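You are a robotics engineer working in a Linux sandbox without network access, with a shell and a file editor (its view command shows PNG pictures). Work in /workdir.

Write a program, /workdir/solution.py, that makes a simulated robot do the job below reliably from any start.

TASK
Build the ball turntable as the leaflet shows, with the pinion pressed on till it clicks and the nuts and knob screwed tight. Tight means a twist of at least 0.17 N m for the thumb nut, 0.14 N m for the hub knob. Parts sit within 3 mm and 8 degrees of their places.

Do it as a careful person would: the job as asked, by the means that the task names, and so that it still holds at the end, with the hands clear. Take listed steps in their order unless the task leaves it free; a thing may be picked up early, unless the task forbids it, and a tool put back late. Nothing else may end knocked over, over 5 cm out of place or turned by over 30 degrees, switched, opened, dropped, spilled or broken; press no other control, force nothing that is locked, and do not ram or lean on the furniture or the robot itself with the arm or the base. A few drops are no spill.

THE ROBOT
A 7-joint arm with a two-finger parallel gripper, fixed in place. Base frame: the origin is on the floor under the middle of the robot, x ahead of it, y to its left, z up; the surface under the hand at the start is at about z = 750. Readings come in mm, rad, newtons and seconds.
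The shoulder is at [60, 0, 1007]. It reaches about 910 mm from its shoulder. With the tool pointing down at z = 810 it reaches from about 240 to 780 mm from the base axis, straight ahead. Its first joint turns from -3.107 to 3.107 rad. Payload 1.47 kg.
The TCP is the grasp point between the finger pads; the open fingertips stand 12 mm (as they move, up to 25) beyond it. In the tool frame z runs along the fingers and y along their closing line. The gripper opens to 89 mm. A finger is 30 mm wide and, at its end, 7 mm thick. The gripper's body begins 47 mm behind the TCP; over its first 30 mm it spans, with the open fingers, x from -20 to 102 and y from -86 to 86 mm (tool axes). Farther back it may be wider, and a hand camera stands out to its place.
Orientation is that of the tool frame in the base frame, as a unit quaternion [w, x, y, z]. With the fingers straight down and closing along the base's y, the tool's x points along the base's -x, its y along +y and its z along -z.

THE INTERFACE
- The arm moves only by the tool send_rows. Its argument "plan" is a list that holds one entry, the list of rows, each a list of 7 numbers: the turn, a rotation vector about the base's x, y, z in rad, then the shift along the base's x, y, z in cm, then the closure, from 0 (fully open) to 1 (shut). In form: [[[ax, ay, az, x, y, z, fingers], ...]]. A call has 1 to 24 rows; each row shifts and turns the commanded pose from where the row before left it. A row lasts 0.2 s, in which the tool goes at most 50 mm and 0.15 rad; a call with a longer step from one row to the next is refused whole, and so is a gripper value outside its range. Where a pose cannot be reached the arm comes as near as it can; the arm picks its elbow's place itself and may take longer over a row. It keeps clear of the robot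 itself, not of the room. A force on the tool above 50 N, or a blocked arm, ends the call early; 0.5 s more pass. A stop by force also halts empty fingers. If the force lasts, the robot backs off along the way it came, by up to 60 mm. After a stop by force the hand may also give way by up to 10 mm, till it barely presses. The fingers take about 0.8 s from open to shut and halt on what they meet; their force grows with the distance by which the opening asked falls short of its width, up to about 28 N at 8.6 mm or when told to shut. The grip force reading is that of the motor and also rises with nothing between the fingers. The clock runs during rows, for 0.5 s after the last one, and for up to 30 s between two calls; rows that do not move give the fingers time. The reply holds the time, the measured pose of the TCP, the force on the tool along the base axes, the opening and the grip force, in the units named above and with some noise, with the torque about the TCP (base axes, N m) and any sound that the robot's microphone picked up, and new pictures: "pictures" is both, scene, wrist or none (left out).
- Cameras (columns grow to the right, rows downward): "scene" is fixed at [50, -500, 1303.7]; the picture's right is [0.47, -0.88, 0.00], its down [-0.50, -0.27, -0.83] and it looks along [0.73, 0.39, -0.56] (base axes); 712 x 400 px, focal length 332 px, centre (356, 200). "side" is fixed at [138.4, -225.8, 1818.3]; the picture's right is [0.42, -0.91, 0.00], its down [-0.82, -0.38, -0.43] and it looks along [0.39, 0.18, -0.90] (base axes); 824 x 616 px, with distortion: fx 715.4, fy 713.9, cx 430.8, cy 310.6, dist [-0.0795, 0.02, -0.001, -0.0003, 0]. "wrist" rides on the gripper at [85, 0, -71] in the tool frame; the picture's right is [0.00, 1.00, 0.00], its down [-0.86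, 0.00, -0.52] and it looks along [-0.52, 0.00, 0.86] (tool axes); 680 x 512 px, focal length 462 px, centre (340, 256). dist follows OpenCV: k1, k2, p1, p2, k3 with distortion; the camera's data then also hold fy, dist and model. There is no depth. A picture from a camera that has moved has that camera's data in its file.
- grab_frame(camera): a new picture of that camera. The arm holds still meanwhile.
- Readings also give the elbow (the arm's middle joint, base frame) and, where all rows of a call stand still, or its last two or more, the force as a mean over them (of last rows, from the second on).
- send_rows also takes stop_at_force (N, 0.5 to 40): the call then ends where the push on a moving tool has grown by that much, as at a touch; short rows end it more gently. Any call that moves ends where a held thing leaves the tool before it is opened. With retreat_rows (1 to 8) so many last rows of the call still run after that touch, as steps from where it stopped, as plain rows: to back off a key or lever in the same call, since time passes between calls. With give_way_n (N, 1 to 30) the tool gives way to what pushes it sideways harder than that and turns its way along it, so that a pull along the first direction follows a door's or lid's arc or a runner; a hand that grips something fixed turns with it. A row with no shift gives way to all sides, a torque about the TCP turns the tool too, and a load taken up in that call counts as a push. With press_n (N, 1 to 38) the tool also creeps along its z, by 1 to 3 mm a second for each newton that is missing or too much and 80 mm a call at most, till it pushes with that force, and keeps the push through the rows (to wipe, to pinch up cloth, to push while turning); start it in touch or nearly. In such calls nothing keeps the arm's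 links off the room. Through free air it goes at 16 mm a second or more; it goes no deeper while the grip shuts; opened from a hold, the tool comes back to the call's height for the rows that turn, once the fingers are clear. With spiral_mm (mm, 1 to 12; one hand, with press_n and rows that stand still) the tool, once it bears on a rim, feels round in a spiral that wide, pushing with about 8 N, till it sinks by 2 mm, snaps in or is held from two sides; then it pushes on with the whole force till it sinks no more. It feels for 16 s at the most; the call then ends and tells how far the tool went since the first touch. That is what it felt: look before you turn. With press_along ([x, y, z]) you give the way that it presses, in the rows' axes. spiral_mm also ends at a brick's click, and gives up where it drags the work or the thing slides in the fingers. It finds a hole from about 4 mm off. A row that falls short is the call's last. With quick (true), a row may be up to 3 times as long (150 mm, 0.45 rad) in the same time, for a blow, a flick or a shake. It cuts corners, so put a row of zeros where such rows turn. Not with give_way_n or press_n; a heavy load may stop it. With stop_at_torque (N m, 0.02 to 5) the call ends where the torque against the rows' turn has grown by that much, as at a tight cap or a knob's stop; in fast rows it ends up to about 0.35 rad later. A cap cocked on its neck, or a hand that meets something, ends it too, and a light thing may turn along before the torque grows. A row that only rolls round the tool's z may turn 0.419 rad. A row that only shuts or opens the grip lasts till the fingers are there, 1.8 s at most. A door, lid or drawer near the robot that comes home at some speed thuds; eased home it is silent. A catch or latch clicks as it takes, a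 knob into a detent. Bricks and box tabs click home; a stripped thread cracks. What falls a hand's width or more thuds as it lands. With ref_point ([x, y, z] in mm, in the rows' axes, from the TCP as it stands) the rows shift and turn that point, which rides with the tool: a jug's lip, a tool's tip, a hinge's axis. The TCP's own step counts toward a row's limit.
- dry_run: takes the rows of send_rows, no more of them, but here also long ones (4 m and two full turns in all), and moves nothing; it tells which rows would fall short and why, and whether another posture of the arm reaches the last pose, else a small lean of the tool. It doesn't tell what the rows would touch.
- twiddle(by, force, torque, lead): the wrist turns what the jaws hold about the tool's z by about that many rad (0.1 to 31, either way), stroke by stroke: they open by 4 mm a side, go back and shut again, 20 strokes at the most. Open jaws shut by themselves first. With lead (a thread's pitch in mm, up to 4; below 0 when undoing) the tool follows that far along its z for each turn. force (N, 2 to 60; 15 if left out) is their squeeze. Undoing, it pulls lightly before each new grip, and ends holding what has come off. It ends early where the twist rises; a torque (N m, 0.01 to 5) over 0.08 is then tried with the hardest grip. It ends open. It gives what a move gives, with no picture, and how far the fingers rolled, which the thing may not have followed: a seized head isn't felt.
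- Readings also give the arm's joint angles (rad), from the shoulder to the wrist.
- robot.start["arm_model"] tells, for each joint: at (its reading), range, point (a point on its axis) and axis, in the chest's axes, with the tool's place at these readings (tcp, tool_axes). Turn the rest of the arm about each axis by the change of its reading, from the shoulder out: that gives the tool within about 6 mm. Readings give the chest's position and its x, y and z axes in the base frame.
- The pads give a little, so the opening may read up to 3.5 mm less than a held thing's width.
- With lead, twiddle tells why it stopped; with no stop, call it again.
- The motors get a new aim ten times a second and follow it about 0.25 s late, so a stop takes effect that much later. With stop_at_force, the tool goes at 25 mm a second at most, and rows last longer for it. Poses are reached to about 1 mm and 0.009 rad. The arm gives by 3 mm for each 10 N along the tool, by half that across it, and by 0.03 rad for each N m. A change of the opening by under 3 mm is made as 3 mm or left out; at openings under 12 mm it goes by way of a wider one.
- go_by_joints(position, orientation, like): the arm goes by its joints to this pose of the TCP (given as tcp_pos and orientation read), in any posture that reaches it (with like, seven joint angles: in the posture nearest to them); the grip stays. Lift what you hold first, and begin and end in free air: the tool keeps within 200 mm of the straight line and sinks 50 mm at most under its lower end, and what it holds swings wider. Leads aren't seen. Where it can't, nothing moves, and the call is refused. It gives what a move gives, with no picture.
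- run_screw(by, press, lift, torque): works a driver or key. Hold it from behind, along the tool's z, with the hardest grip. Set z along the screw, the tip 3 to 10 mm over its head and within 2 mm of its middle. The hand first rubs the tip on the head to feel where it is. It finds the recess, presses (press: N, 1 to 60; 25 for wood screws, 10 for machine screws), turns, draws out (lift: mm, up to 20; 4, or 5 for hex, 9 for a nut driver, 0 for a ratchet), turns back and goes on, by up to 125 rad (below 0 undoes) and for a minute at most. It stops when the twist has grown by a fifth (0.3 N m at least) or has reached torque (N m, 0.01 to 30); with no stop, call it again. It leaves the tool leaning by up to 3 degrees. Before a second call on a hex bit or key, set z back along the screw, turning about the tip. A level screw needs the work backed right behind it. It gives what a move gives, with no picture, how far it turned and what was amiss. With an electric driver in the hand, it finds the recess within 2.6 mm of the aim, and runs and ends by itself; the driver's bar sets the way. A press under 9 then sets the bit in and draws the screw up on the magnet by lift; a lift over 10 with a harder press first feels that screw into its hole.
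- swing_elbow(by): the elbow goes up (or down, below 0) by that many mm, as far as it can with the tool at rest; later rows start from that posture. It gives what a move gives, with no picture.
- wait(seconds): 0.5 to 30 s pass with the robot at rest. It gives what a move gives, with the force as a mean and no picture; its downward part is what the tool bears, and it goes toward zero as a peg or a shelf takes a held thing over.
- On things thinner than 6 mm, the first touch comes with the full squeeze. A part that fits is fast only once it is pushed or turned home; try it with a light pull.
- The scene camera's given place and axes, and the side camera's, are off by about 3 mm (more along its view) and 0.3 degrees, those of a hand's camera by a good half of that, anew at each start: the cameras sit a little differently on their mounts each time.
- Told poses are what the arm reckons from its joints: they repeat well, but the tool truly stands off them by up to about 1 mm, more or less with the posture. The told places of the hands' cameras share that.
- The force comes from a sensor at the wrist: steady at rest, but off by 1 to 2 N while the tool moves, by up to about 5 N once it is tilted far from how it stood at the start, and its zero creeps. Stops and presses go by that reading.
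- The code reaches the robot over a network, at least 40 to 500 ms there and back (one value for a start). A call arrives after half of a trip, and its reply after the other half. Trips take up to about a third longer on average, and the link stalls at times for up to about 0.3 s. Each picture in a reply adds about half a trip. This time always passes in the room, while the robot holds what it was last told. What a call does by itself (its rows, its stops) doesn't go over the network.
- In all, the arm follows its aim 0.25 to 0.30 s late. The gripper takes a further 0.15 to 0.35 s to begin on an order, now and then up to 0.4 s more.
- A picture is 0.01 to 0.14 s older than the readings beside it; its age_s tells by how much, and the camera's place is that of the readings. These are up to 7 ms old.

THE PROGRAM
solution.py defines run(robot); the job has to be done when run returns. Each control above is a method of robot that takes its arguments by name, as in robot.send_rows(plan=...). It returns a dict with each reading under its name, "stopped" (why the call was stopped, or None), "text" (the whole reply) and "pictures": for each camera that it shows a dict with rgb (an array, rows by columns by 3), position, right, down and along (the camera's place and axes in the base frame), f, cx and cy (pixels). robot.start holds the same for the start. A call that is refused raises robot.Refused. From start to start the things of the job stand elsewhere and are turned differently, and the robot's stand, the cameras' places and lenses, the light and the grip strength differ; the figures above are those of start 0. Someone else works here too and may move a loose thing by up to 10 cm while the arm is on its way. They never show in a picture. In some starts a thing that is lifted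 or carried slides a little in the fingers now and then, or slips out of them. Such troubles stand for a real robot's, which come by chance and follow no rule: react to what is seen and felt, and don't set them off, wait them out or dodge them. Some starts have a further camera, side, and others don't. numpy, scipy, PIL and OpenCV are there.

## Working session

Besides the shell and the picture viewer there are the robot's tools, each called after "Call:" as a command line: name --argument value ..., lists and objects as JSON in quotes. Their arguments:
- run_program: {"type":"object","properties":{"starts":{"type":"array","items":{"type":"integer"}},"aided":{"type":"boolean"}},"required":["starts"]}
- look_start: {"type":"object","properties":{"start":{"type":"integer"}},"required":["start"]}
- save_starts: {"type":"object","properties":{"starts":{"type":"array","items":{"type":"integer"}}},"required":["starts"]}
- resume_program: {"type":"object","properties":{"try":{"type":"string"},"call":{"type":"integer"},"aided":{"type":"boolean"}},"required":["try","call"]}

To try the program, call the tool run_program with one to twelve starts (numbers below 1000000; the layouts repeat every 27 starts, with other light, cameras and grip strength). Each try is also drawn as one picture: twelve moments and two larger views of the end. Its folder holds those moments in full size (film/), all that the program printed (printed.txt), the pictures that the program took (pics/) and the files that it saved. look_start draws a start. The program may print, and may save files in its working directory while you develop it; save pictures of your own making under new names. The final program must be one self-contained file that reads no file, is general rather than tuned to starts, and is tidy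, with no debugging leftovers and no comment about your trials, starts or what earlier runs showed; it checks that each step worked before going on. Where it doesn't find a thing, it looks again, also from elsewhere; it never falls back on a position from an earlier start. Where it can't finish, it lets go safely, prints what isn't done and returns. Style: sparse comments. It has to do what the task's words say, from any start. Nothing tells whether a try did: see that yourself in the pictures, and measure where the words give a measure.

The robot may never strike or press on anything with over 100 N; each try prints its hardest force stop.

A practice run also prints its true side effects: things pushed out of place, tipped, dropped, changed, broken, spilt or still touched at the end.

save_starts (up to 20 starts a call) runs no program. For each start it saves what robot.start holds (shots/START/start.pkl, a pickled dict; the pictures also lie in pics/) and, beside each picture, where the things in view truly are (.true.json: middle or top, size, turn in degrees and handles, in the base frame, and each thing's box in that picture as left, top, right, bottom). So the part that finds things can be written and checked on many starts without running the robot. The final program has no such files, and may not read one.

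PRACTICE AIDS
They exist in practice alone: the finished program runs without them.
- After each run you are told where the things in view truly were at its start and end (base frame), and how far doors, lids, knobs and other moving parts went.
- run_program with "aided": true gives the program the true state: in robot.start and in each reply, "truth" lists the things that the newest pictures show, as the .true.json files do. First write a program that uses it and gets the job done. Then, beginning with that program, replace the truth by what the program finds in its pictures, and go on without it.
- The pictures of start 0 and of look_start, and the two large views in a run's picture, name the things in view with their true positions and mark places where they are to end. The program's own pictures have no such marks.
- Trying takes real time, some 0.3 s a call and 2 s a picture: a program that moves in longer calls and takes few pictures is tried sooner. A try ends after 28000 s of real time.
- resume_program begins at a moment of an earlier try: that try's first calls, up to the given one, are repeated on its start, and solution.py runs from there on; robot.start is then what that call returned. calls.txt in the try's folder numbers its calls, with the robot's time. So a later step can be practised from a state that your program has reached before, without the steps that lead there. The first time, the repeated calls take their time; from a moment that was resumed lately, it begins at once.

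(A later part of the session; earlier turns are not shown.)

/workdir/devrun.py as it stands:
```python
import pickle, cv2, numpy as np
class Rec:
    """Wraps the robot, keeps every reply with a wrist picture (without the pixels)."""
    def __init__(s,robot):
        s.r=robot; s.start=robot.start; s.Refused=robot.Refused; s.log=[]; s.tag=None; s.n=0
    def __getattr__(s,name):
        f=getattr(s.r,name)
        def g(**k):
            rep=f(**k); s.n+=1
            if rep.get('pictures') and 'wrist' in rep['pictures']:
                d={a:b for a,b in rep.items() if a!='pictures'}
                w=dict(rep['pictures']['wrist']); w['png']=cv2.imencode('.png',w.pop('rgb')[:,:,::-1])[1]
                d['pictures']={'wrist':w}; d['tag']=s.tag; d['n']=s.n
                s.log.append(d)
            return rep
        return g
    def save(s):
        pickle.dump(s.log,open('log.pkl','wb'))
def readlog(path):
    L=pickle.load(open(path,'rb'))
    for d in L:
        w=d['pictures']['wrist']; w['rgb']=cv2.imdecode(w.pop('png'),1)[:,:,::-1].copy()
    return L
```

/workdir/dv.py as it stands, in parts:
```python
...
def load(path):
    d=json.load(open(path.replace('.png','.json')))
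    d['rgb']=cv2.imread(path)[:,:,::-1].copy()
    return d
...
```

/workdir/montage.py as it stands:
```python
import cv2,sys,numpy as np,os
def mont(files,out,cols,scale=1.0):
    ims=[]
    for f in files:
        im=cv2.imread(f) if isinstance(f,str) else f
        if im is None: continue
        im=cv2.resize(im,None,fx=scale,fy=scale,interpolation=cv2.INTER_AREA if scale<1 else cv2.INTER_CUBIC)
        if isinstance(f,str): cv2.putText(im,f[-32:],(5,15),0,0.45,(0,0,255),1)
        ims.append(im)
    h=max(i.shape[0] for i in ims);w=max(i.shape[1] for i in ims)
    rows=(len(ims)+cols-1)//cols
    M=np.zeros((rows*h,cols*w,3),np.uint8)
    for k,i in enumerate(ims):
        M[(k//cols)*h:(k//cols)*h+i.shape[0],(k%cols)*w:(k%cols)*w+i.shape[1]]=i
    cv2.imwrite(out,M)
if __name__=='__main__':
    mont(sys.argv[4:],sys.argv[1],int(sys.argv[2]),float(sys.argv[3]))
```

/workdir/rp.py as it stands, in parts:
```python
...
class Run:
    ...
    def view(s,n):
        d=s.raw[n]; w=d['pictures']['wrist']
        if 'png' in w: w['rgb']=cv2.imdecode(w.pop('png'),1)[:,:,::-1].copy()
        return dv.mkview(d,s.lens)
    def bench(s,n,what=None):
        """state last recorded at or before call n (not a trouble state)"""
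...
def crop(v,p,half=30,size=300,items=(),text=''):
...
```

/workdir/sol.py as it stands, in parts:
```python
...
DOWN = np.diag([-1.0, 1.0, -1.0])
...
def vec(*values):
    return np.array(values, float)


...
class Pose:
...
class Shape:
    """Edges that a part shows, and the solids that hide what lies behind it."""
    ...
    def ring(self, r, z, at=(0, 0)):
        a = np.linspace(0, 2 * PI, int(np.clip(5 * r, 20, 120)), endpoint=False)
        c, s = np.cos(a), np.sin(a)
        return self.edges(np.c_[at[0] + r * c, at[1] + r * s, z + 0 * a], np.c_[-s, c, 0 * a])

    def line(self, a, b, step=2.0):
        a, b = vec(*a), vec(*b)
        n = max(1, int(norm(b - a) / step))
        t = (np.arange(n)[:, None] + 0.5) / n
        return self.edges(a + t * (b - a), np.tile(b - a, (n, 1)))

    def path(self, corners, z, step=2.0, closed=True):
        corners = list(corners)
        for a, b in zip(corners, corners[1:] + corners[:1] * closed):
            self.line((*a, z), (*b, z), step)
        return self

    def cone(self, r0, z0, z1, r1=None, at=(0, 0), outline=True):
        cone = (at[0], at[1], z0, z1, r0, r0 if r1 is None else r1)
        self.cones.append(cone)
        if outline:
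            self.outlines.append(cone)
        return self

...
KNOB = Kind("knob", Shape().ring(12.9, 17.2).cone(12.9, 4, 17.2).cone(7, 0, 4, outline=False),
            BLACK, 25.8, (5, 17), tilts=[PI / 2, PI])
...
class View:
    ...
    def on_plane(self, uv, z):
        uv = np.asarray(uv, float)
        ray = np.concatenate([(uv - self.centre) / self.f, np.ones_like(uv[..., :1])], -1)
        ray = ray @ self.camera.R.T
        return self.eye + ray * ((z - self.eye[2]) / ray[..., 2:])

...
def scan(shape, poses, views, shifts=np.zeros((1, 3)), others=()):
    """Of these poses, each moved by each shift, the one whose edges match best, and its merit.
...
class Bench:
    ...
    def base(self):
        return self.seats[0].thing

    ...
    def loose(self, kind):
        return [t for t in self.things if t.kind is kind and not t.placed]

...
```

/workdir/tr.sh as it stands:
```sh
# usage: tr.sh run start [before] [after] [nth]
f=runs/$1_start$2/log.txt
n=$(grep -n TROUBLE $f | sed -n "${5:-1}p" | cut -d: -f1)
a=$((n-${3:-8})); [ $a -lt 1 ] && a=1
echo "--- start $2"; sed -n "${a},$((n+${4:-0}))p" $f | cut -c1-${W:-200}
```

View /workdir/pics/x.png

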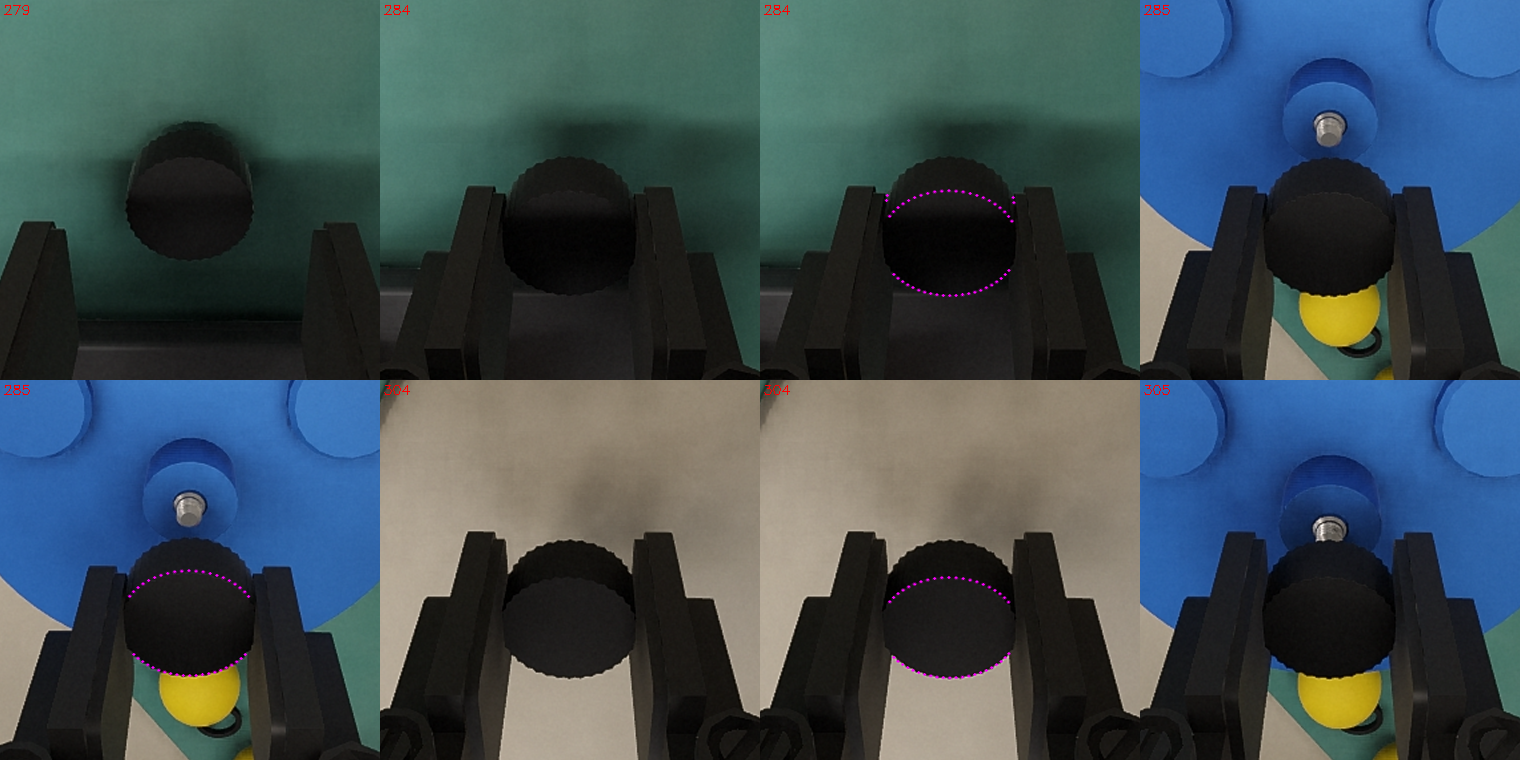

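```bash
cd /workdir && W=190 sh tr.sh 019 35 14 1 9; W=190 sh tr.sh 019 35 12 1 10;  W=190 sh tr.sh 019 62 30 1 3; grep -n "above 50\|blocked\|STOP" runs/019_start62/log.txt | grep -v "STOP row.*force$" | cut -c1-260 | tail -22
```

```text
--- start 35
  #450  2   t=1326 [579.4 138.6 897.8] F [0.4 1.3 0.4] gap 25.7  
  #451  2   t=1327 [579.8 139.3 897.7] F [0.7 1.2 0.7] gap 25.7  
    lined up, height 8.7 drop 0 tool [579.8 139.3 897.7] t[ 0.1 -0.1] y-119.7 INV
  #452  11 stop_at=4  t=1329 [580.2 139.5 892.6] F [1.  1.4 1.5] gap 25.7 STOP row 10: force 
  #453  2  pic t=1330 [579.8 138.6 892.7] F [1.3 1.4 1.3] gap 25.7  
    hold [ 0.3 -0.2 37.9] sup 0.26 n 57 world [579.9 139.  854.8] t[ 0.  -0.1] y-74.7
    height 3.7
  #454 twiddle  by=6 lead=1.25 force=20 torque=0.25  t=1350 [573.6 139.9 894. ] F [0.4 1.3 0.7] gap 37.5  fingers rolled=6.004
  #455  3   t=1351 [573.8 139.5 906.4] F [0.4 1.1 0.5] gap 37.5  
  #456  3  pic t=1352 [573.6 140.  933.7] F [0.8 1.1 0.7] gap 37.5  
  #457  13  pic t=1356 [555.8 182.1 935.2] F [0.2 1.1 0.4] gap 88.7  
    at_seat knob [ 1.6 -0.   0.5] [581.6 139.1 859.5] t[-0.  0.] y0.3 m 0.00
  #458  22  pic t=1361 [574.9 127.6 951.2] F [0.7 1.1 0.8] gap 88.7  
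    at_seat knob [ 1.5 -0.1 -0.2] [581.4 139.  858.9] t[-0. -0.] y0.3 m 0.00
TROUBLE in fit_part it doesn't sit right
  #459  8  pic t=1364 [555.   95.  934.9] F [0.6 1.3 0.7] gap 88.7  
--- start 35
    at_seat knob [ 1.5 -0.1 -0.2] [581.4 139.  858.9] t[-0. -0.] y0.3 m 0.00
TROUBLE in fit_part it doesn't sit right
  #459  8  pic t=1364 [555.   95.  934.9] F [0.6 1.3 0.7] gap 88.7  
  #460  19  pic t=1368 [590.  132.3 951.1] F [0.3 1.1 0.6] gap 88.7  
    at_seat knob [ 0.2 -0.8  3.4] [580.1 138.3 862.4] t[-0. -0.] y0.3 m 0.00
  #461  20  pic t=1374 [ 557.4  279.3 1069.1] F [0.7 1.  0.9] gap 88.7  
  #462  8  pic t=1376 [ 557.9  124.9 1070.6] F [0.6 1.2 0.9] gap 88.7  
  #463  8  pic t=1378 [ 557.3  -29.8 1075.7] F [0.5 1.3 0.9] gap 88.7  
  #464  8  pic t=1381 [ 557.7 -182.9 1083.9] F [0.5 1.2 0.5] gap 88.7  
  #465  7  pic t=1383 [ 557.8 -319.6 1092.5] F [0.3 1.1 0.7] gap 88.7  
LIST ball [499 -80 776] t0 m0.80; ball [506   5 776] t0 m0.80;  stand [ 627 -133  771] t0 m0.69; ball [ 317 -119  768] t0 m0.68;  stand [ 559 -133  771] t0 m0.67;  stand [ 737 -141  764] t13
  #466  20  pic t=1396 [ 490.6 -384.6 1094.8] F [0.3 1.2 0.8] gap 88.7 STOP row 8: the arm was blocked (hand on something outside) 
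TROUBLE in go the arm didn't get there
  #467  18  pic t=1401 [554.5  96.  935.3] F [0.5 1.  0.8] gap 88.7  
--- start 62
  #301  15  pic t=906 [402.1 110.1 803.3] F [0.5 0.5 0.5] gap 43.7  
    meas knob [402.4 108.2 750.4] t[0. 0.] y-89.9 m 0.51
    plan [402.4 108.2 780.8] t[0. 0.] y60.1 INV 43.8 
  #302  1   t=908 [402.3 109.  803.2] F [0.3 0.5 0.4] gap 43.7  
  #303  3 stop_at=6  t=909 [402.9 109.2 781.2] F [0.3 0.2 0.8] gap 43.7  
  #304  2   t=911 [402.8 109.2 781.1] F [0.2 0.  0.6] gap 27.5  
  #305  2 stop_at=15  t=912 [402.3 109.3 790.8] F [0.2 0.4 0.7] gap 27.5  
  #306  3  pic t=913 [402.9 109.5 805.8] F [0.8 0.5 0.2] gap 27.5  
    hold [ 1.2  0.  40.2] sup 0.35 n 80 world [402.4 108.4 765.6] t[-0.1 -0.2] y-90.0
  #307  24   t=919 [546.9 134.6 922.2] F [0.3 0.3 0.5] gap 27.5  
  #308  7  pic t=921 [578.9 139.5 907.9] F [ 0.2 -0.1  0.8] gap 27.5  
    hold [ 1.1  0.  40.6] sup 0.33 n 80 world [579.4 140.4 867.3] t[-0.  0.] y90.4
    follow platter [579.8 139.5 839.2] t[-0.1 -0.1] y0.5 sup 0.78 n 309
  #309  1   t=922 [579.1 140.2 899.9] F [0.  0.5 0.8] gap 27.5  
  #310  2   t=923 [578.4 139.1 900.2] F [0.  0.4 1. ] gap 27.5  
  #311  2   t=924 [578.8 139.3 900.2] F [0.3 0.2 0.6] gap 27.5  
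  #312  2   t=925 [579.2 138.1 899.5] F [0.3 0.1 0.9] gap 27.5  
  #313  2   t=926 [579.7 138.8 900.2] F [0.6 0.6 0.5] gap 27.5  
    lined up, height 10.3 drop 0 tool [579.7 138.8 900.2] t[-0.   0.3] y-119.6 INV
  #314  11 stop_at=4  t=928 [579.2 139.  895.6] F [-0.5 -0.1  1.2] gap 27.5 STOP row 8: force 
  #315  2  pic t=929 [579.3 139.1 895.8] F [-0.4  0.1  1.3] gap 27.5  
    hold [ 0.9 -0.  41. ] sup 0.34 n 80 world [579.7 139.9 854.8] t[0.  0.1] y90.4
    height 5.9
  #316 twiddle  by=6 lead=1.25 force=20 torque=0.25  t=949 [579.3 139.3 895.9] F [-0.1  0.3  0.8] gap 40.3  fingers rolled=6.004
  #317  4   t=950 [578.7 139.2 907.2] F [-0.1  0.4  0.6] gap 40.3  
  #318  3  pic t=951 [579.3 138.8 935.5] F [0.4 0.3 0.4] gap 40.3  
  #319  13  pic t=955 [555.6 182.8 935. ] F [ 0.1 -0.2  0.6] gap 88.8  
    at_seat knob [-2.2 -0.3  1.5] [577.6 139.1 860.7] t[-0. -0.] y0.5 m 0.00
  #320  22  pic t=960 [574.9 129.  950.3] F [0.1 0.1 0.9] gap 88.8  
    at_seat knob [ 1.4 -0.3 -0.2] [581.3 139.2 859.1] t[-0. -0.] y0.5 m 0.00
TROUBLE in fit_part it doesn't sit right
  #321  8  pic t=963 [555.9  95.1 935.1] F [0.2 0.3 0.6] gap 88.8  
96:  #56  10 stop_at=5  t=130 [577.5 179.9 827.6] F [-0.3  0.   1.1] gap 19.9 STOP row 10: force 
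126:  #73  5 stop_at=5  t=161 [578.8 229.2 822. ] F [0.3 0.  1.1] gap 19.5 STOP row 5: force 
137:  #81  12 stop_at=4  t=176 [579.3 222.2 831.1] F [-0.1  0.3  1.9] gap 0.0 STOP row 9: force 
190:  #111  20 stop_at=5  t=249 [525.2 187.4 825. ] F [0.1 0.1 0.8] gap 12.0 STOP row 20: force 
230:  #133  6 stop_at=3  t=300 [404.  226.9 777.2] F [-0.3  0.5  0.9] gap 11.1 STOP row 6: force 
287:  #169  5 stop_at=5  t=373 [554.7 186.9 839. ] F [0.3 0.6 1.2] gap 23.9 STOP row 5: force 
323:  #192  10 stop_at=4  t=423 [537.1 185.8 856.9] F [0.2 0.2 0.8] gap 24.8 STOP row 5: force 
340:  #205 twiddle  by=31 lead=1.0 force=20 torque=0.25  t=574 [537.4 186.5 847.4] F [ 0.1 -0.2  1.2] gap 37.6 STOP the twist at the wrist rose to the torque asked for fingers rolled=8.779
364:  #218  10 stop_at=4  t=604 [621.6 186.6 857.5] F [0.2 0.7 0.8] gap 24.8 STOP row 4: force 
381:  #231 twiddle  by=31 lead=1.0 force=20 torque=0.25  t=747 [621.7 186.8 847.2] F [0.5 0.1 1. ] gap 37.6 STOP the twist at the wrist rose to the torque asked for fingers rolled=8.378
513:  #314  11 stop_at=4  t=928 [579.2 139.  895.6] F [-0.5 -0.1  1.2] gap 27.5 STOP row 8: force 
565:  #353  20  pic t=1113 [ 490.7 -391.9 1096.1] F [-0.5  2.1  0. ] gap 88.8 STOP row 9: the arm was blocked (hand on something outside) 
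607:  #386  20  pic t=1269 [ 432.7 -398.8 1110.5] F [0.3 0.1 0.3] gap 88.8 STOP row 10: the arm was blocked 
618:  #394  20  pic t=1304 [ 490.9 -393.9 1096.9] F [-0.2 -0.3  0.3] gap 88.8 STOP row 8: the arm was blocked (hand on something outside) 
697:  #458  20  pic t=1584 [ 482.6 -397.  1093. ] F [0.6 0.3 0.7] gap 88.8 STOP row 8: the force on the tool passed its limit at 50 N (the readings are from after the stop) 
```

```bash
cd /workdir && ls; ls shots | head -40 | tr '\n' ' '; cat > v.py <<'E'
from rp import *
import glob,os
B={}
for d in sorted(glob.glob('runs/01[5-9]_start*')):
    if not os.path.exists(d+'/states.pkl'): continue
    st=pickle.load(open(d+'/states.pkl','rb'))
    if st and st[-1]['things']:
        t=st[-1]['things'][0]; s=int(d.split('start')[1]); B[s%27]=(t[1].round(),round(np.degrees(Pose(R=t[2]).yaw),1),d)
for k in sorted(B): print(k,B[k])
r=Run('019',35)
ims=[r.view(n).raw[:,:,::-1].copy() for n in (465,466)]
mont(ims+[cv2.imread('shots/8/pics/000_scene.png') if os.path.exists('shots/8/pics/000_scene.png') else ims[0]],'pics/x.png',2)
E
python3 v.py; ls shots/8 shots/8/pics
```

```text
__pycache__
build.sh
calib2.py
calib_dev.py
det_dev.py
devrun.py
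devtail.py
devx.py
dims.py
dv.py
ed.py
fing_dev.py
lens.pkl
lib0.py
mk.sh
montage.py
pics
rp.py
runs
shots
show.sh
sol.py
sol_old.py
sol_prev.py
solution.py
src
src_old
src_v1
st1.py
start0
t1.py
t2.py
t3.py
t4.py
t5.pkl
t5.py
t6.py
t_pin.py
tr.sh
v.py
x_scr.py
0 1 10 11 12 13 14 15 16 17 18 19 2 20 21 22 23 24 25 26 27 28 29 3 4 5 54 55 6 7 8 9 0 (array([579., -13., 767.]), np.float64(0.1), 'runs/016_start0')
2 (array([580., -13., 767.]), np.float64(0.1), 'runs/017_start29')
3 (array([580., 187., 768.]), np.float64(-0.1), 'runs/017_start30')
4 (array([630.,  86., 768.]), np.float64(0.0), 'runs/016_start4')
6 (array([580., -63., 767.]), np.float64(0.1), 'runs/017_start33')
7 (array([580., -14., 768.]), np.float64(0.1), 'runs/017_start34')
8 (array([580., 186., 768.]), np.float64(0.2), 'runs/019_start62')
9 (array([ 581., -113.,  767.]), np.float64(0.3), 'runs/017_start36')
10 (array([580., -13., 768.]), np.float64(0.0), 'runs/017_start37')
14 (array([579.,  87., 767.]), np.float64(0.0), 'runs/017_start41')
21 (array([631.,  87., 768.]), np.float64(0.1), 'runs/018_start48')
23 (array([580.,  86., 768.]), np.float64(-0.1), 'runs/017_start50')
24 (array([ 581., -113.,  768.]), np.float64(0.1), 'runs/017_start51')
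25 (array([580., -63., 768.]), np.float64(0.1), 'runs/017_start52')
shots/8:
pics
start.pkl

shots/8/pics:
000_scene.json
000_scene.png
000_scene.true.json
000_side.json
000_side.png
000_side.true.json
000_wrist.json
000_wrist.png
000_wrist.true.json
```

View /workdir/pics/x.png

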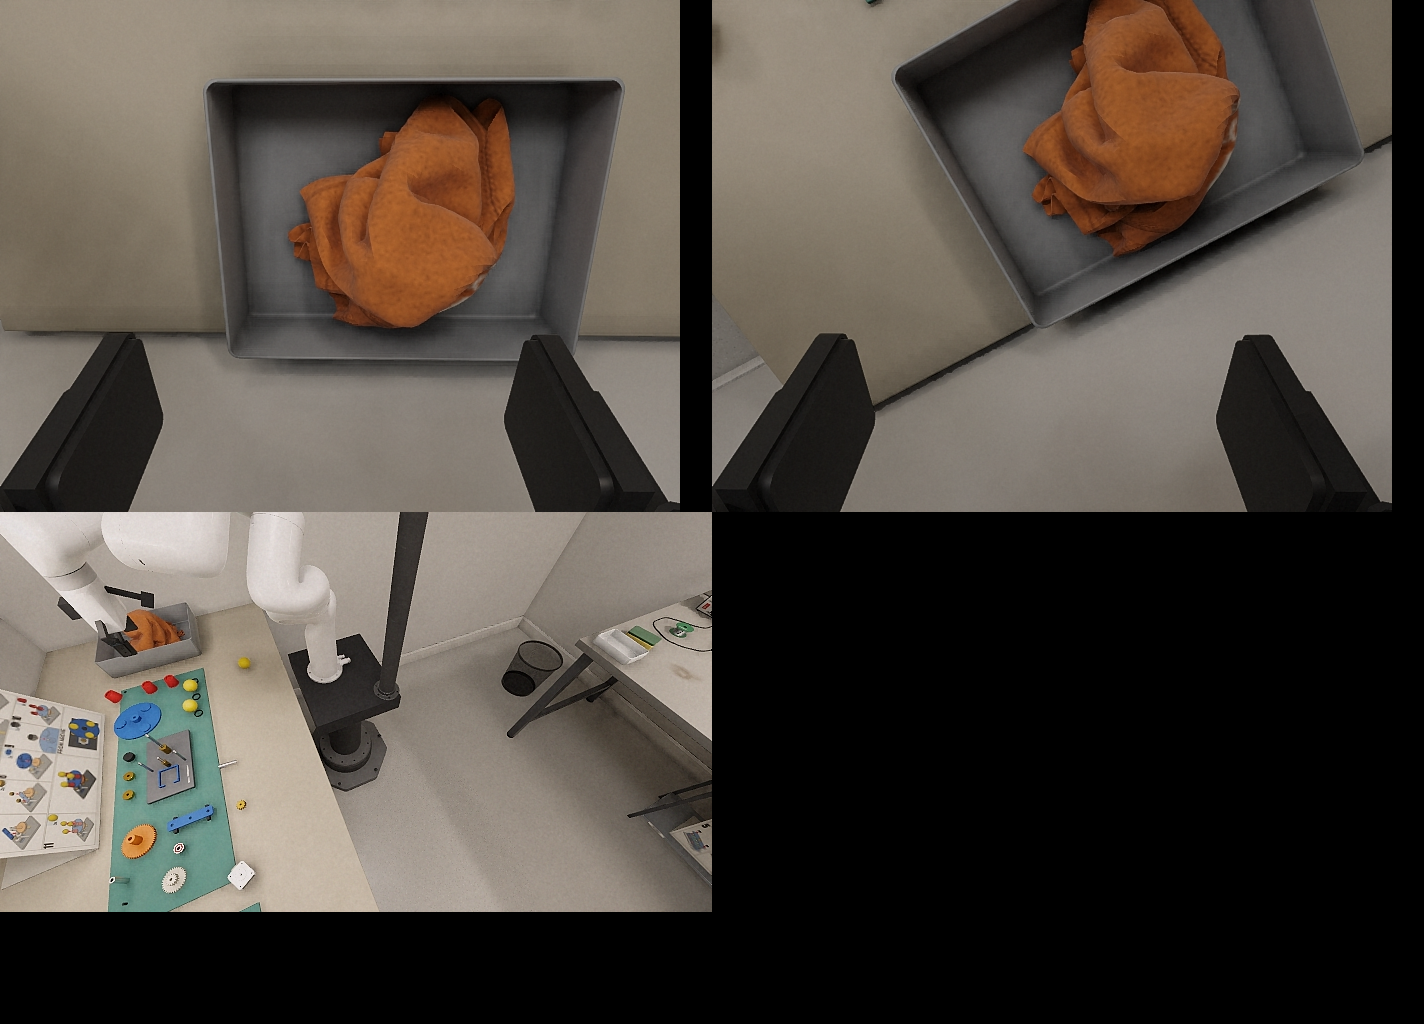

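```bash
cd /workdir && cat > v.py <<'E'
from rp import *
import json
r=Run('019',35); b=r.bench(466)
inv=b.base.pose.inv()
v=r.view(465); print(inv(v.on_plane([(2,330),(100,333),(670,337)],750)))
v=r.view(466); print(inv(v.on_plane([(170,405),(310,332),(670,148),(0,285),(70,385)],750)))
# top-down warp of scene + side cameras
ims=[]
for s,B in ((8,(580,186)),(9,(580,-113)),(21,(630,87))):
  for cam in ('scene','side'):
    import os
    f=f'shots/{s}/pics/000_{cam}'
    if not os.path.exists(f+'.png'): continue
    c=json.load(open(f+'.json')); im=cv2.imread(f+'.png')
    c=c.get('camera',c)
    xs,ys=np.meshgrid(np.arange(-450,550,2.5),np.arange(-750,900,2.5))
    Pw=np.stack([xs+B[0],ys+B[1],750+0*xs],-1)-c['position']
    q=np.stack([Pw@np.array(c[k]) for k in ('right','down','along')],-1)
    uv=np.float32(q[...,:2]/np.maximum(q[...,2:],1)*c['f']+(c['cx'],c['cy']))
    w=cv2.remap(im,uv,None,cv2.INTER_LINEAR)
    for x in range(-400,550,100): cv2.line(w,(int((x+450)/2.5),0),(int((x+450)/2.5),8),(0,0,255),1+(x==0))
    for y in range(-700,900,100): cv2.line(w,(0,int((y+750)/2.5)),(8,int((y+750)/2.5)),(0,0,255),1+(y==0))
    ims.append(w)
mont(ims[:4],'pics/x.png',4)
E
python3 v.py
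```

```text
[[-387.71 -674.21  -19.65]
 [-282.38 -676.85  -19.41]
 [ 313.32 -676.    -17.99]]
[[-315.22 -679.77  -19.49]
 [-150.85 -680.02  -19.1 ]
 [ 245.25 -684.04  -18.17]
 [-382.08 -494.4   -19.27]
 [-387.8  -611.43  -19.52]]
```

View /workdir/pics/x.png

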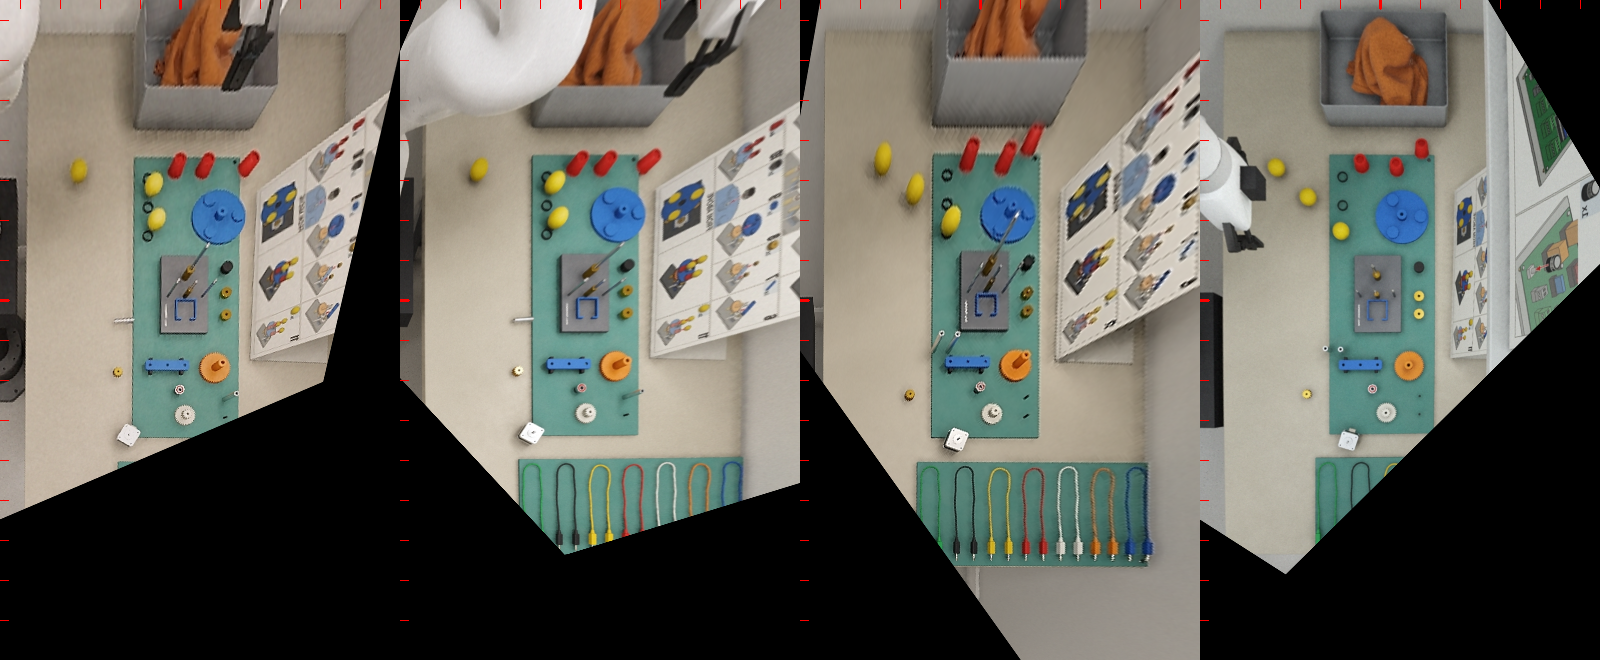

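```bash
cd /workdir && cat > v.py <<'E'
from rp import *
import json,glob
ys=[]
for s in range(27):
    T={}
    for f in glob.glob(f'shots/{s}/pics/*.true.json'):
        t=json.load(open(f)); t=t if isinstance(t,list) else t.get('things',t)
        for x in t: T[x['name']]=x
    ys.append((s,[round(c) for c in T['bridge plate']['middle'][:2]] if 'bridge plate' in T else None))
print(ys)
# lower rim of knob / nut in hand
for run,s,ns in (('019',35,(279,298,299)),):
    r=Run(run,s)
    for n in ns:
        v=r.view(n); b=r.bench(n,'measure'); t=b.loose(KNOB)[0]
        print(n,[(float(z),round(float(scan(Shape().ring(12.9,z).cone(12.9,z,17.2,outline=False),[t.pose],[v])[1]),2)) for z in np.arange(1,8,.5)])
r=Run('019',35)
for n,h in ((284,Pose((7,0,32.6),DOWN)),(285,Pose((7,0,32.6),DOWN)),(304,Pose((0.4,0,29.4),DOWN)),(305,Pose((0.4,0,29.4),DOWN))):
    v=r.view(n)
    print(n,[(float(z),round(float(scan(Shape().ring(12.9,z).cone(12.9,z,17.2,outline=False),[v.tool@h],[v])[1]),2)) for z in np.arange(1,8,.5)])
E
python3 v.py
```

```text
Traceback (most recent call last):
  File "/workdir/v.py", line 9, in <module>
    ys.append((s,[round(c) for c in T['bridge plate']['middle'][:2]] if 'bridge plate' in T else None))
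                                    ~~~~~~~~~~~~~~~~~^^^^^^^^^^
KeyError: 'middle'
```

```bash
cd /workdir && head -c 400 shots/0/pics/000_scene.true.json; echo; sed -i "s/\['middle'\]\[:2\]/[[k for k in T['bridge plate'] if 'mid' in k or 'cent' in k or 'top' in k][0]][:2]/" v.py; python3 v.py
```

```text
{"time_s": 0.0, "things": [{"name": "pancake stepper", "centre": [395.0, 332.0, 768.0], "size": [49.0, 42.0, 37.0], "yaw": 64.0, "tilt": 0, "foot_top_z": [750.0, 787.0], "box": [129, 209, 152, 229]}, {"name": "double gear", "centre": [556.0, 279.0, 765.0], "size": [47.0, 47.0, 18.0], "yaw": -17.0, "tilt": 0, "foot_top_z": [756.0, 774.0], "box": [195, 189, 213, 201]}, {"name": "ball bearing", "cent
[(0, [538, 155]), (1, [538, 55]), (2, [538, 155]), (3, [538, 355]), (4, [588, 255]), (5, [538, 155]), (6, [538, 105]), (7, [538, 155]), (8, [538, 355]), (9, [538, 55]), (10, [538, 155]), (11, [538, 255]), (12, [538, 255]), (13, [538, 105]), (14, [538, 255]), (15, [538, 155]), (16, [538, 155]), (17, [588, 255]), (18, [538, 155]), (19, [538, 255]), (20, [588, 105]), (21, [588, 255]), (22, [538, 155]), (23, [538, 255]), (24, [538, 55]), (25, [538, 105]), (26, [538, 255])]
279 [(1.0, 0.22), (1.5, 0.23), (2.0, 0.25), (2.5, 0.27), (3.0, 0.28), (3.5, 0.27), (4.0, 0.26), (4.5, 0.22), (5.0, 0.15), (5.5, 0.15), (6.0, 0.21), (6.5, 0.28), (7.0, 0.29), (7.5, 0.25)]
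298 [(1.0, 0.13), (1.5, 0.13), (2.0, 0.13), (2.5, 0.13), (3.0, 0.14), (3.5, 0.14), (4.0, 0.14), (4.5, 0.14), (5.0, 0.15), (5.5, 0.15), (6.0, 0.15), (6.5, 0.15), (7.0, 0.16), (7.5, 0.16)]
299 [(1.0, 0.28), (1.5, 0.3), (2.0, 0.29), (2.5, 0.29), (3.0, 0.29), (3.5, 0.28), (4.0, 0.27), (4.5, 0.25), (5.0, 0.21), (5.5, 0.25), (6.0, 0.36), (6.5, 0.44), (7.0, 0.42), (7.5, 0.34)]
284 [(1.0, -0.04), (1.5, -0.05), (2.0, -0.03), (2.5, -0.02), (3.0, -0.03), (3.5, -0.01), (4.0, -0.0), (4.5, -0.01), (5.0, 0.03), (5.5, 0.12), (6.0, 0.24), (6.5, 0.27), (7.0, 0.26), (7.5, 0.23)]
285 [(1.0, -0.07), (1.5, -0.04), (2.0, -0.02), (2.5, -0.0), (3.0, -0.0), (3.5, 0.02), (4.0, 0.03), (4.5, 0.02), (5.0, 0.03), (5.5, 0.14), (6.0, 0.32), (6.5, 0.41), (7.0, 0.41), (7.5, 0.39)]
304 [(1.0, 0.01), (1.5, 0.02), (2.0, 0.01), (2.5, -0.02), (3.0, -0.02), (3.5, -0.02), (4.0, 0.0), (4.5, 0.03), (5.0, 0.06), (5.5, 0.18), (6.0, 0.32), (6.5, 0.34), (7.0, 0.34), (7.5, 0.34)]
305 [(1.0, 0.05), (1.5, 0.02), (2.0, -0.02), (2.5, -0.04), (3.0, -0.08), (3.5, -0.07), (4.0, -0.07), (4.5, -0.08), (5.0, -0.06), (5.5, 0.03), (6.0, 0.21), (6.5, 0.28), (7.0, 0.31), (7.5, 0.3)]
```

```bash
cd /workdir && cat > v.py <<'E'
from rp import *
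for run,s in (('019',35),('018',48)):
  r=Run(run,s)
  for st in r.states:
    if st['what']=='measure_hold' and st['things'][st['held']][0]=='thumb nut' and st['n'] in r.raw:
        v=r.view(st['n']); h=Pose(*st['hold'])
        print(st['n'],[round(float(scan(Shape().ring(12.23,z).cone(12.23,z,13,outline=False),[v.tool@h],[v])[1]),2) for z in np.arange(1,8,.5)])
ims=[]
r=Run('016',4)
print([ (st['n'],st['what']) for st in r.states if st['what']=='measure'][:20], list(r.raw)[:60])
E
python3 v.py; cat x_scr.py
```

```text
207 [0.12, 0.14, 0.11, 0.11, 0.19, 0.33, 0.39, 0.38, 0.35, 0.28, 0.19, 0.16, 0.12, 0.08]
209 [-0.02, 0.01, 0.02, 0.08, 0.2, 0.3, 0.31, 0.33, 0.32, 0.24, 0.14, 0.1, 0.05, 0.02]
216 [0.12, 0.18, 0.15, 0.16, 0.24, 0.27, 0.3, 0.35, 0.26, 0.14, 0.11, 0.1, 0.1, 0.08]
239 [0.01, 0.01, 0.01, 0.04, 0.11, 0.23, 0.3, 0.3, 0.29, 0.26, 0.17, 0.14, 0.12, 0.11]
240 [0.15, 0.13, 0.13, 0.15, 0.2, 0.29, 0.36, 0.4, 0.34, 0.3, 0.22, 0.14, 0.14, 0.13]
246 [0.25, 0.24, 0.23, 0.28, 0.35, 0.39, 0.42, 0.42, 0.35, 0.28, 0.16, 0.09, 0.09, 0.09]
239 [0.06, 0.07, 0.09, 0.16, 0.28, 0.31, 0.34, 0.37, 0.28, 0.18, 0.13, 0.12, 0.1, 0.07]
240 [-0.1, -0.08, -0.07, 0.08, 0.25, 0.29, 0.33, 0.37, 0.28, 0.19, 0.15, 0.13, 0.09, 0.07]
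246 [0.18, 0.16, 0.14, 0.19, 0.29, 0.35, 0.33, 0.29, 0.28, 0.21, 0.12, 0.12, 0.1, 0.07]
271 [0.05, 0.05, 0.05, 0.16, 0.3, 0.41, 0.44, 0.41, 0.31, 0.2, 0.13, 0.11, 0.09, 0.06]
273 [0.03, 0.03, 0.07, 0.22, 0.21, 0.23, 0.3, 0.33, 0.29, 0.19, 0.15, 0.15, 0.14, 0.08]
279 [0.19, 0.23, 0.25, 0.27, 0.3, 0.35, 0.27, 0.17, 0.2, 0.18, 0.13, 0.09, 0.05, 0.0]
[(9, 'measure'), (11, 'measure'), (18, 'measure'), (20, 'measure'), (36, 'measure'), (37, 'measure')] [3, 4, 5, 6, 7, 8, 9, 11, 16, 18, 20, 25, 27, 33, 34, 35, 36, 37, 42, 44, 50, 52, 53, 54, 55, 56, 57, 58]

_grasps=grasps; INV=[False]
def grasps(kind,tipping,inverted): return _grasps(kind,tipping,inverted or INV[0])
def tip_over(f,thing,tilt):
    INV[0]=tilt>2.4
    stop=f.spare_seat(thing,tilt)
    f.next_stops=lambda t,s:[stop]
    if thing.pose.tilt>.7:
        def m(t,views,r): return True
        f.measure=m
    try:
        f.pick(thing,stop); f.lay_on(stop); f.back_off()
        log('PUT',thing.kind.name,P(thing.pose),thing.middle)
        for v in f.views_of(thing.middle): log('SHOT',thing.kind.name,round(tilt,2),f.arm.robot.n,thing.middle)
    except Trouble as e:
        log('FAILED',e); INV[0]=False; f.free_hand()
    f.__dict__.pop('measure',None); del f.next_stops; INV[0]=False
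def scramble(f):
    nuts,stands=f.loose(NUT),f.loose(STAND); knob,pin=f.loose(KNOB)[0],f.loose(PINION)[0]
    for t,tilts in ((nuts[0],[PI/2,PI]),(nuts[1],[PI/2]),(knob,[PI/2,PI][:1+(f.base.pose.p[1]>0)]),(stands[0],[1.7,PI]),(stands[1],[1.7]),(pin,[PI/2])):
        for tilt in tilts:
            if t in f.things: tip_over(f,t,tilt)
def _run(robot):
    f=Fitter(robot); f.complete(f.seats[0]); scramble(f)
    log('SURVEY',robot.n); f.things=f.things[:1]; f.list_parts(f.survey())
```

```bash
cd /workdir && cat > v.py <<'E'
from rp import *
ims=[]
for s,ns in ((35,(453,456,457,458)),(62,(315,318,319,320))):
    r=Run('019',s)
    for n in ns:
        ims.append(crop(r.view(n),vec(580,139,865),55,380,text=f'{s} {n}'))
mont(ims,'pics/x.png',4)
E
python3 v.py; grep -h "at_seat knob" runs/015_*/log.txt runs/018_*/log.txt; sed -n '/== knob/,$p' runs/019_start35/log.txt | sed -n '/#440/,/#450/p' | cut -c1-160
```

```text
    at_seat knob [0.1 0.1 4.6] [580.2 -59.8 864.1] t[-0.  0.] y59.3 m 0.51
    at_seat knob [-0.2 -0.3  2. ] [579.9 -60.2 861.5] t[0.1 0.8] y59.3 m 0.51
    at_seat knob [-0.1 -0.3  1.1] [579.9 -60.2 860.6] t[-1.5 -0.7] y59.4 m 0.54
    at_seat knob [0.1 0.4 4.9] [629.5  41.  864.3] t[-0.6  0.2] y73.5 m 0.44
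    at_seat knob [0.5 0.2 2.3] [629.9  40.8 861.7] t[-0.  0.] y73.5 m 0.44
    at_seat knob [0.1 0.4 0.7] [629.5  40.9 860. ] t[-0. -0.] y73.6 m 0.57
    at_seat knob [-0.1  0.6  4.2] [ 579.5 -108.1  864. ] t[-0.  0.] y59.6 m 0.54
    at_seat knob [-0.1 -0.3  1.8] [ 579.4 -109.   861.5] t[-0.3  0.7] y59.6 m 0.48
    at_seat knob [-0.  -0.1  0.7] [ 579.5 -108.8  860.5] t[-0. -0.] y59.7 m 0.62
    at_seat knob [-0.2  0.9  4.4] [631.   40.5 864.2] t[-0. -0.] y0.2 m 0.66
    at_seat knob [-0.1  0.3  2.1] [631.1  39.9 861.8] t[-0.  0.] y0.1 m 0.52
    at_seat knob [-0.8  0.7  0.1] [630.3  40.3 859.9] t[-0.  0.] y0.2 m 0.62
  #440  17  pic t=1305 [377.8 146.7 823.8] F [0.3 1.3 0.3] gap 88.7  
    meas knob [401.6  99.6 748.5] t[-0. -0.] y179.9 m 0.55
    plan [401.6  99.6 778.9] t[-0. -0.] y134.9 INV 43.8 
  #441  10  pic t=1308 [400.4  98.4 800.8] F [0.5 1.4 0.8] gap 44.0  
    meas knob [401.  100.9 749.5] t[4.4 1.4] y179.9 m 0.44
    plan [401.7  98.5 779.8] t[4.4 1.4] y134.9 INV 43.8 
  #442  1   t=1311 [402.4  96.3 802.3] F [0.8 1.2 0.6] gap 44.0  
  #443  3 stop_at=6  t=1312 [400.7  97.9 779.1] F [0.5 1.3 0.9] gap 44.0  
  #444  2   t=1314 [400.9  97.7 779.3] F [0.5 1.5 0.7] gap 25.7  
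  #445  2 stop_at=15  t=1315 [400.9  97.8 789.3] F [0.6 1.2 0.5] gap 25.7  
  #446  3  pic t=1317 [401.2  97.4 804. ] F [0.9 1.3 0.6] gap 25.7  
    hold [ 1.1 -0.2 37.2] sup 0.21 n 56 world [401.2  99.7 766.9] t[4.7 1.7] y-179.8
  #447  23  pic t=1322 [578.6 138.  904.8] F [0.8 1.2 0.6] gap 25.7  
    hold [ 0.4 -0.2 38. ] sup 0.22 n 58 world [578.7 138.5 866.8] t[-0.1 -0.1] y-74.6
    follow platter [579.9 139.1 839. ] t[-0.1  0. ] y0.3 sup 0.80 n 307
  #448  1   t=1323 [578.9 138.  897.4] F [0.6 1.2 0.5] gap 25.7  
  #449  2   t=1324 [578.8 138.8 897.7] F [0.5 1.3 0.7] gap 25.7  
  #450  2   t=1326 [579.4 138.6 897.8] F [0.4 1.3 0.4] gap 25.7  
```

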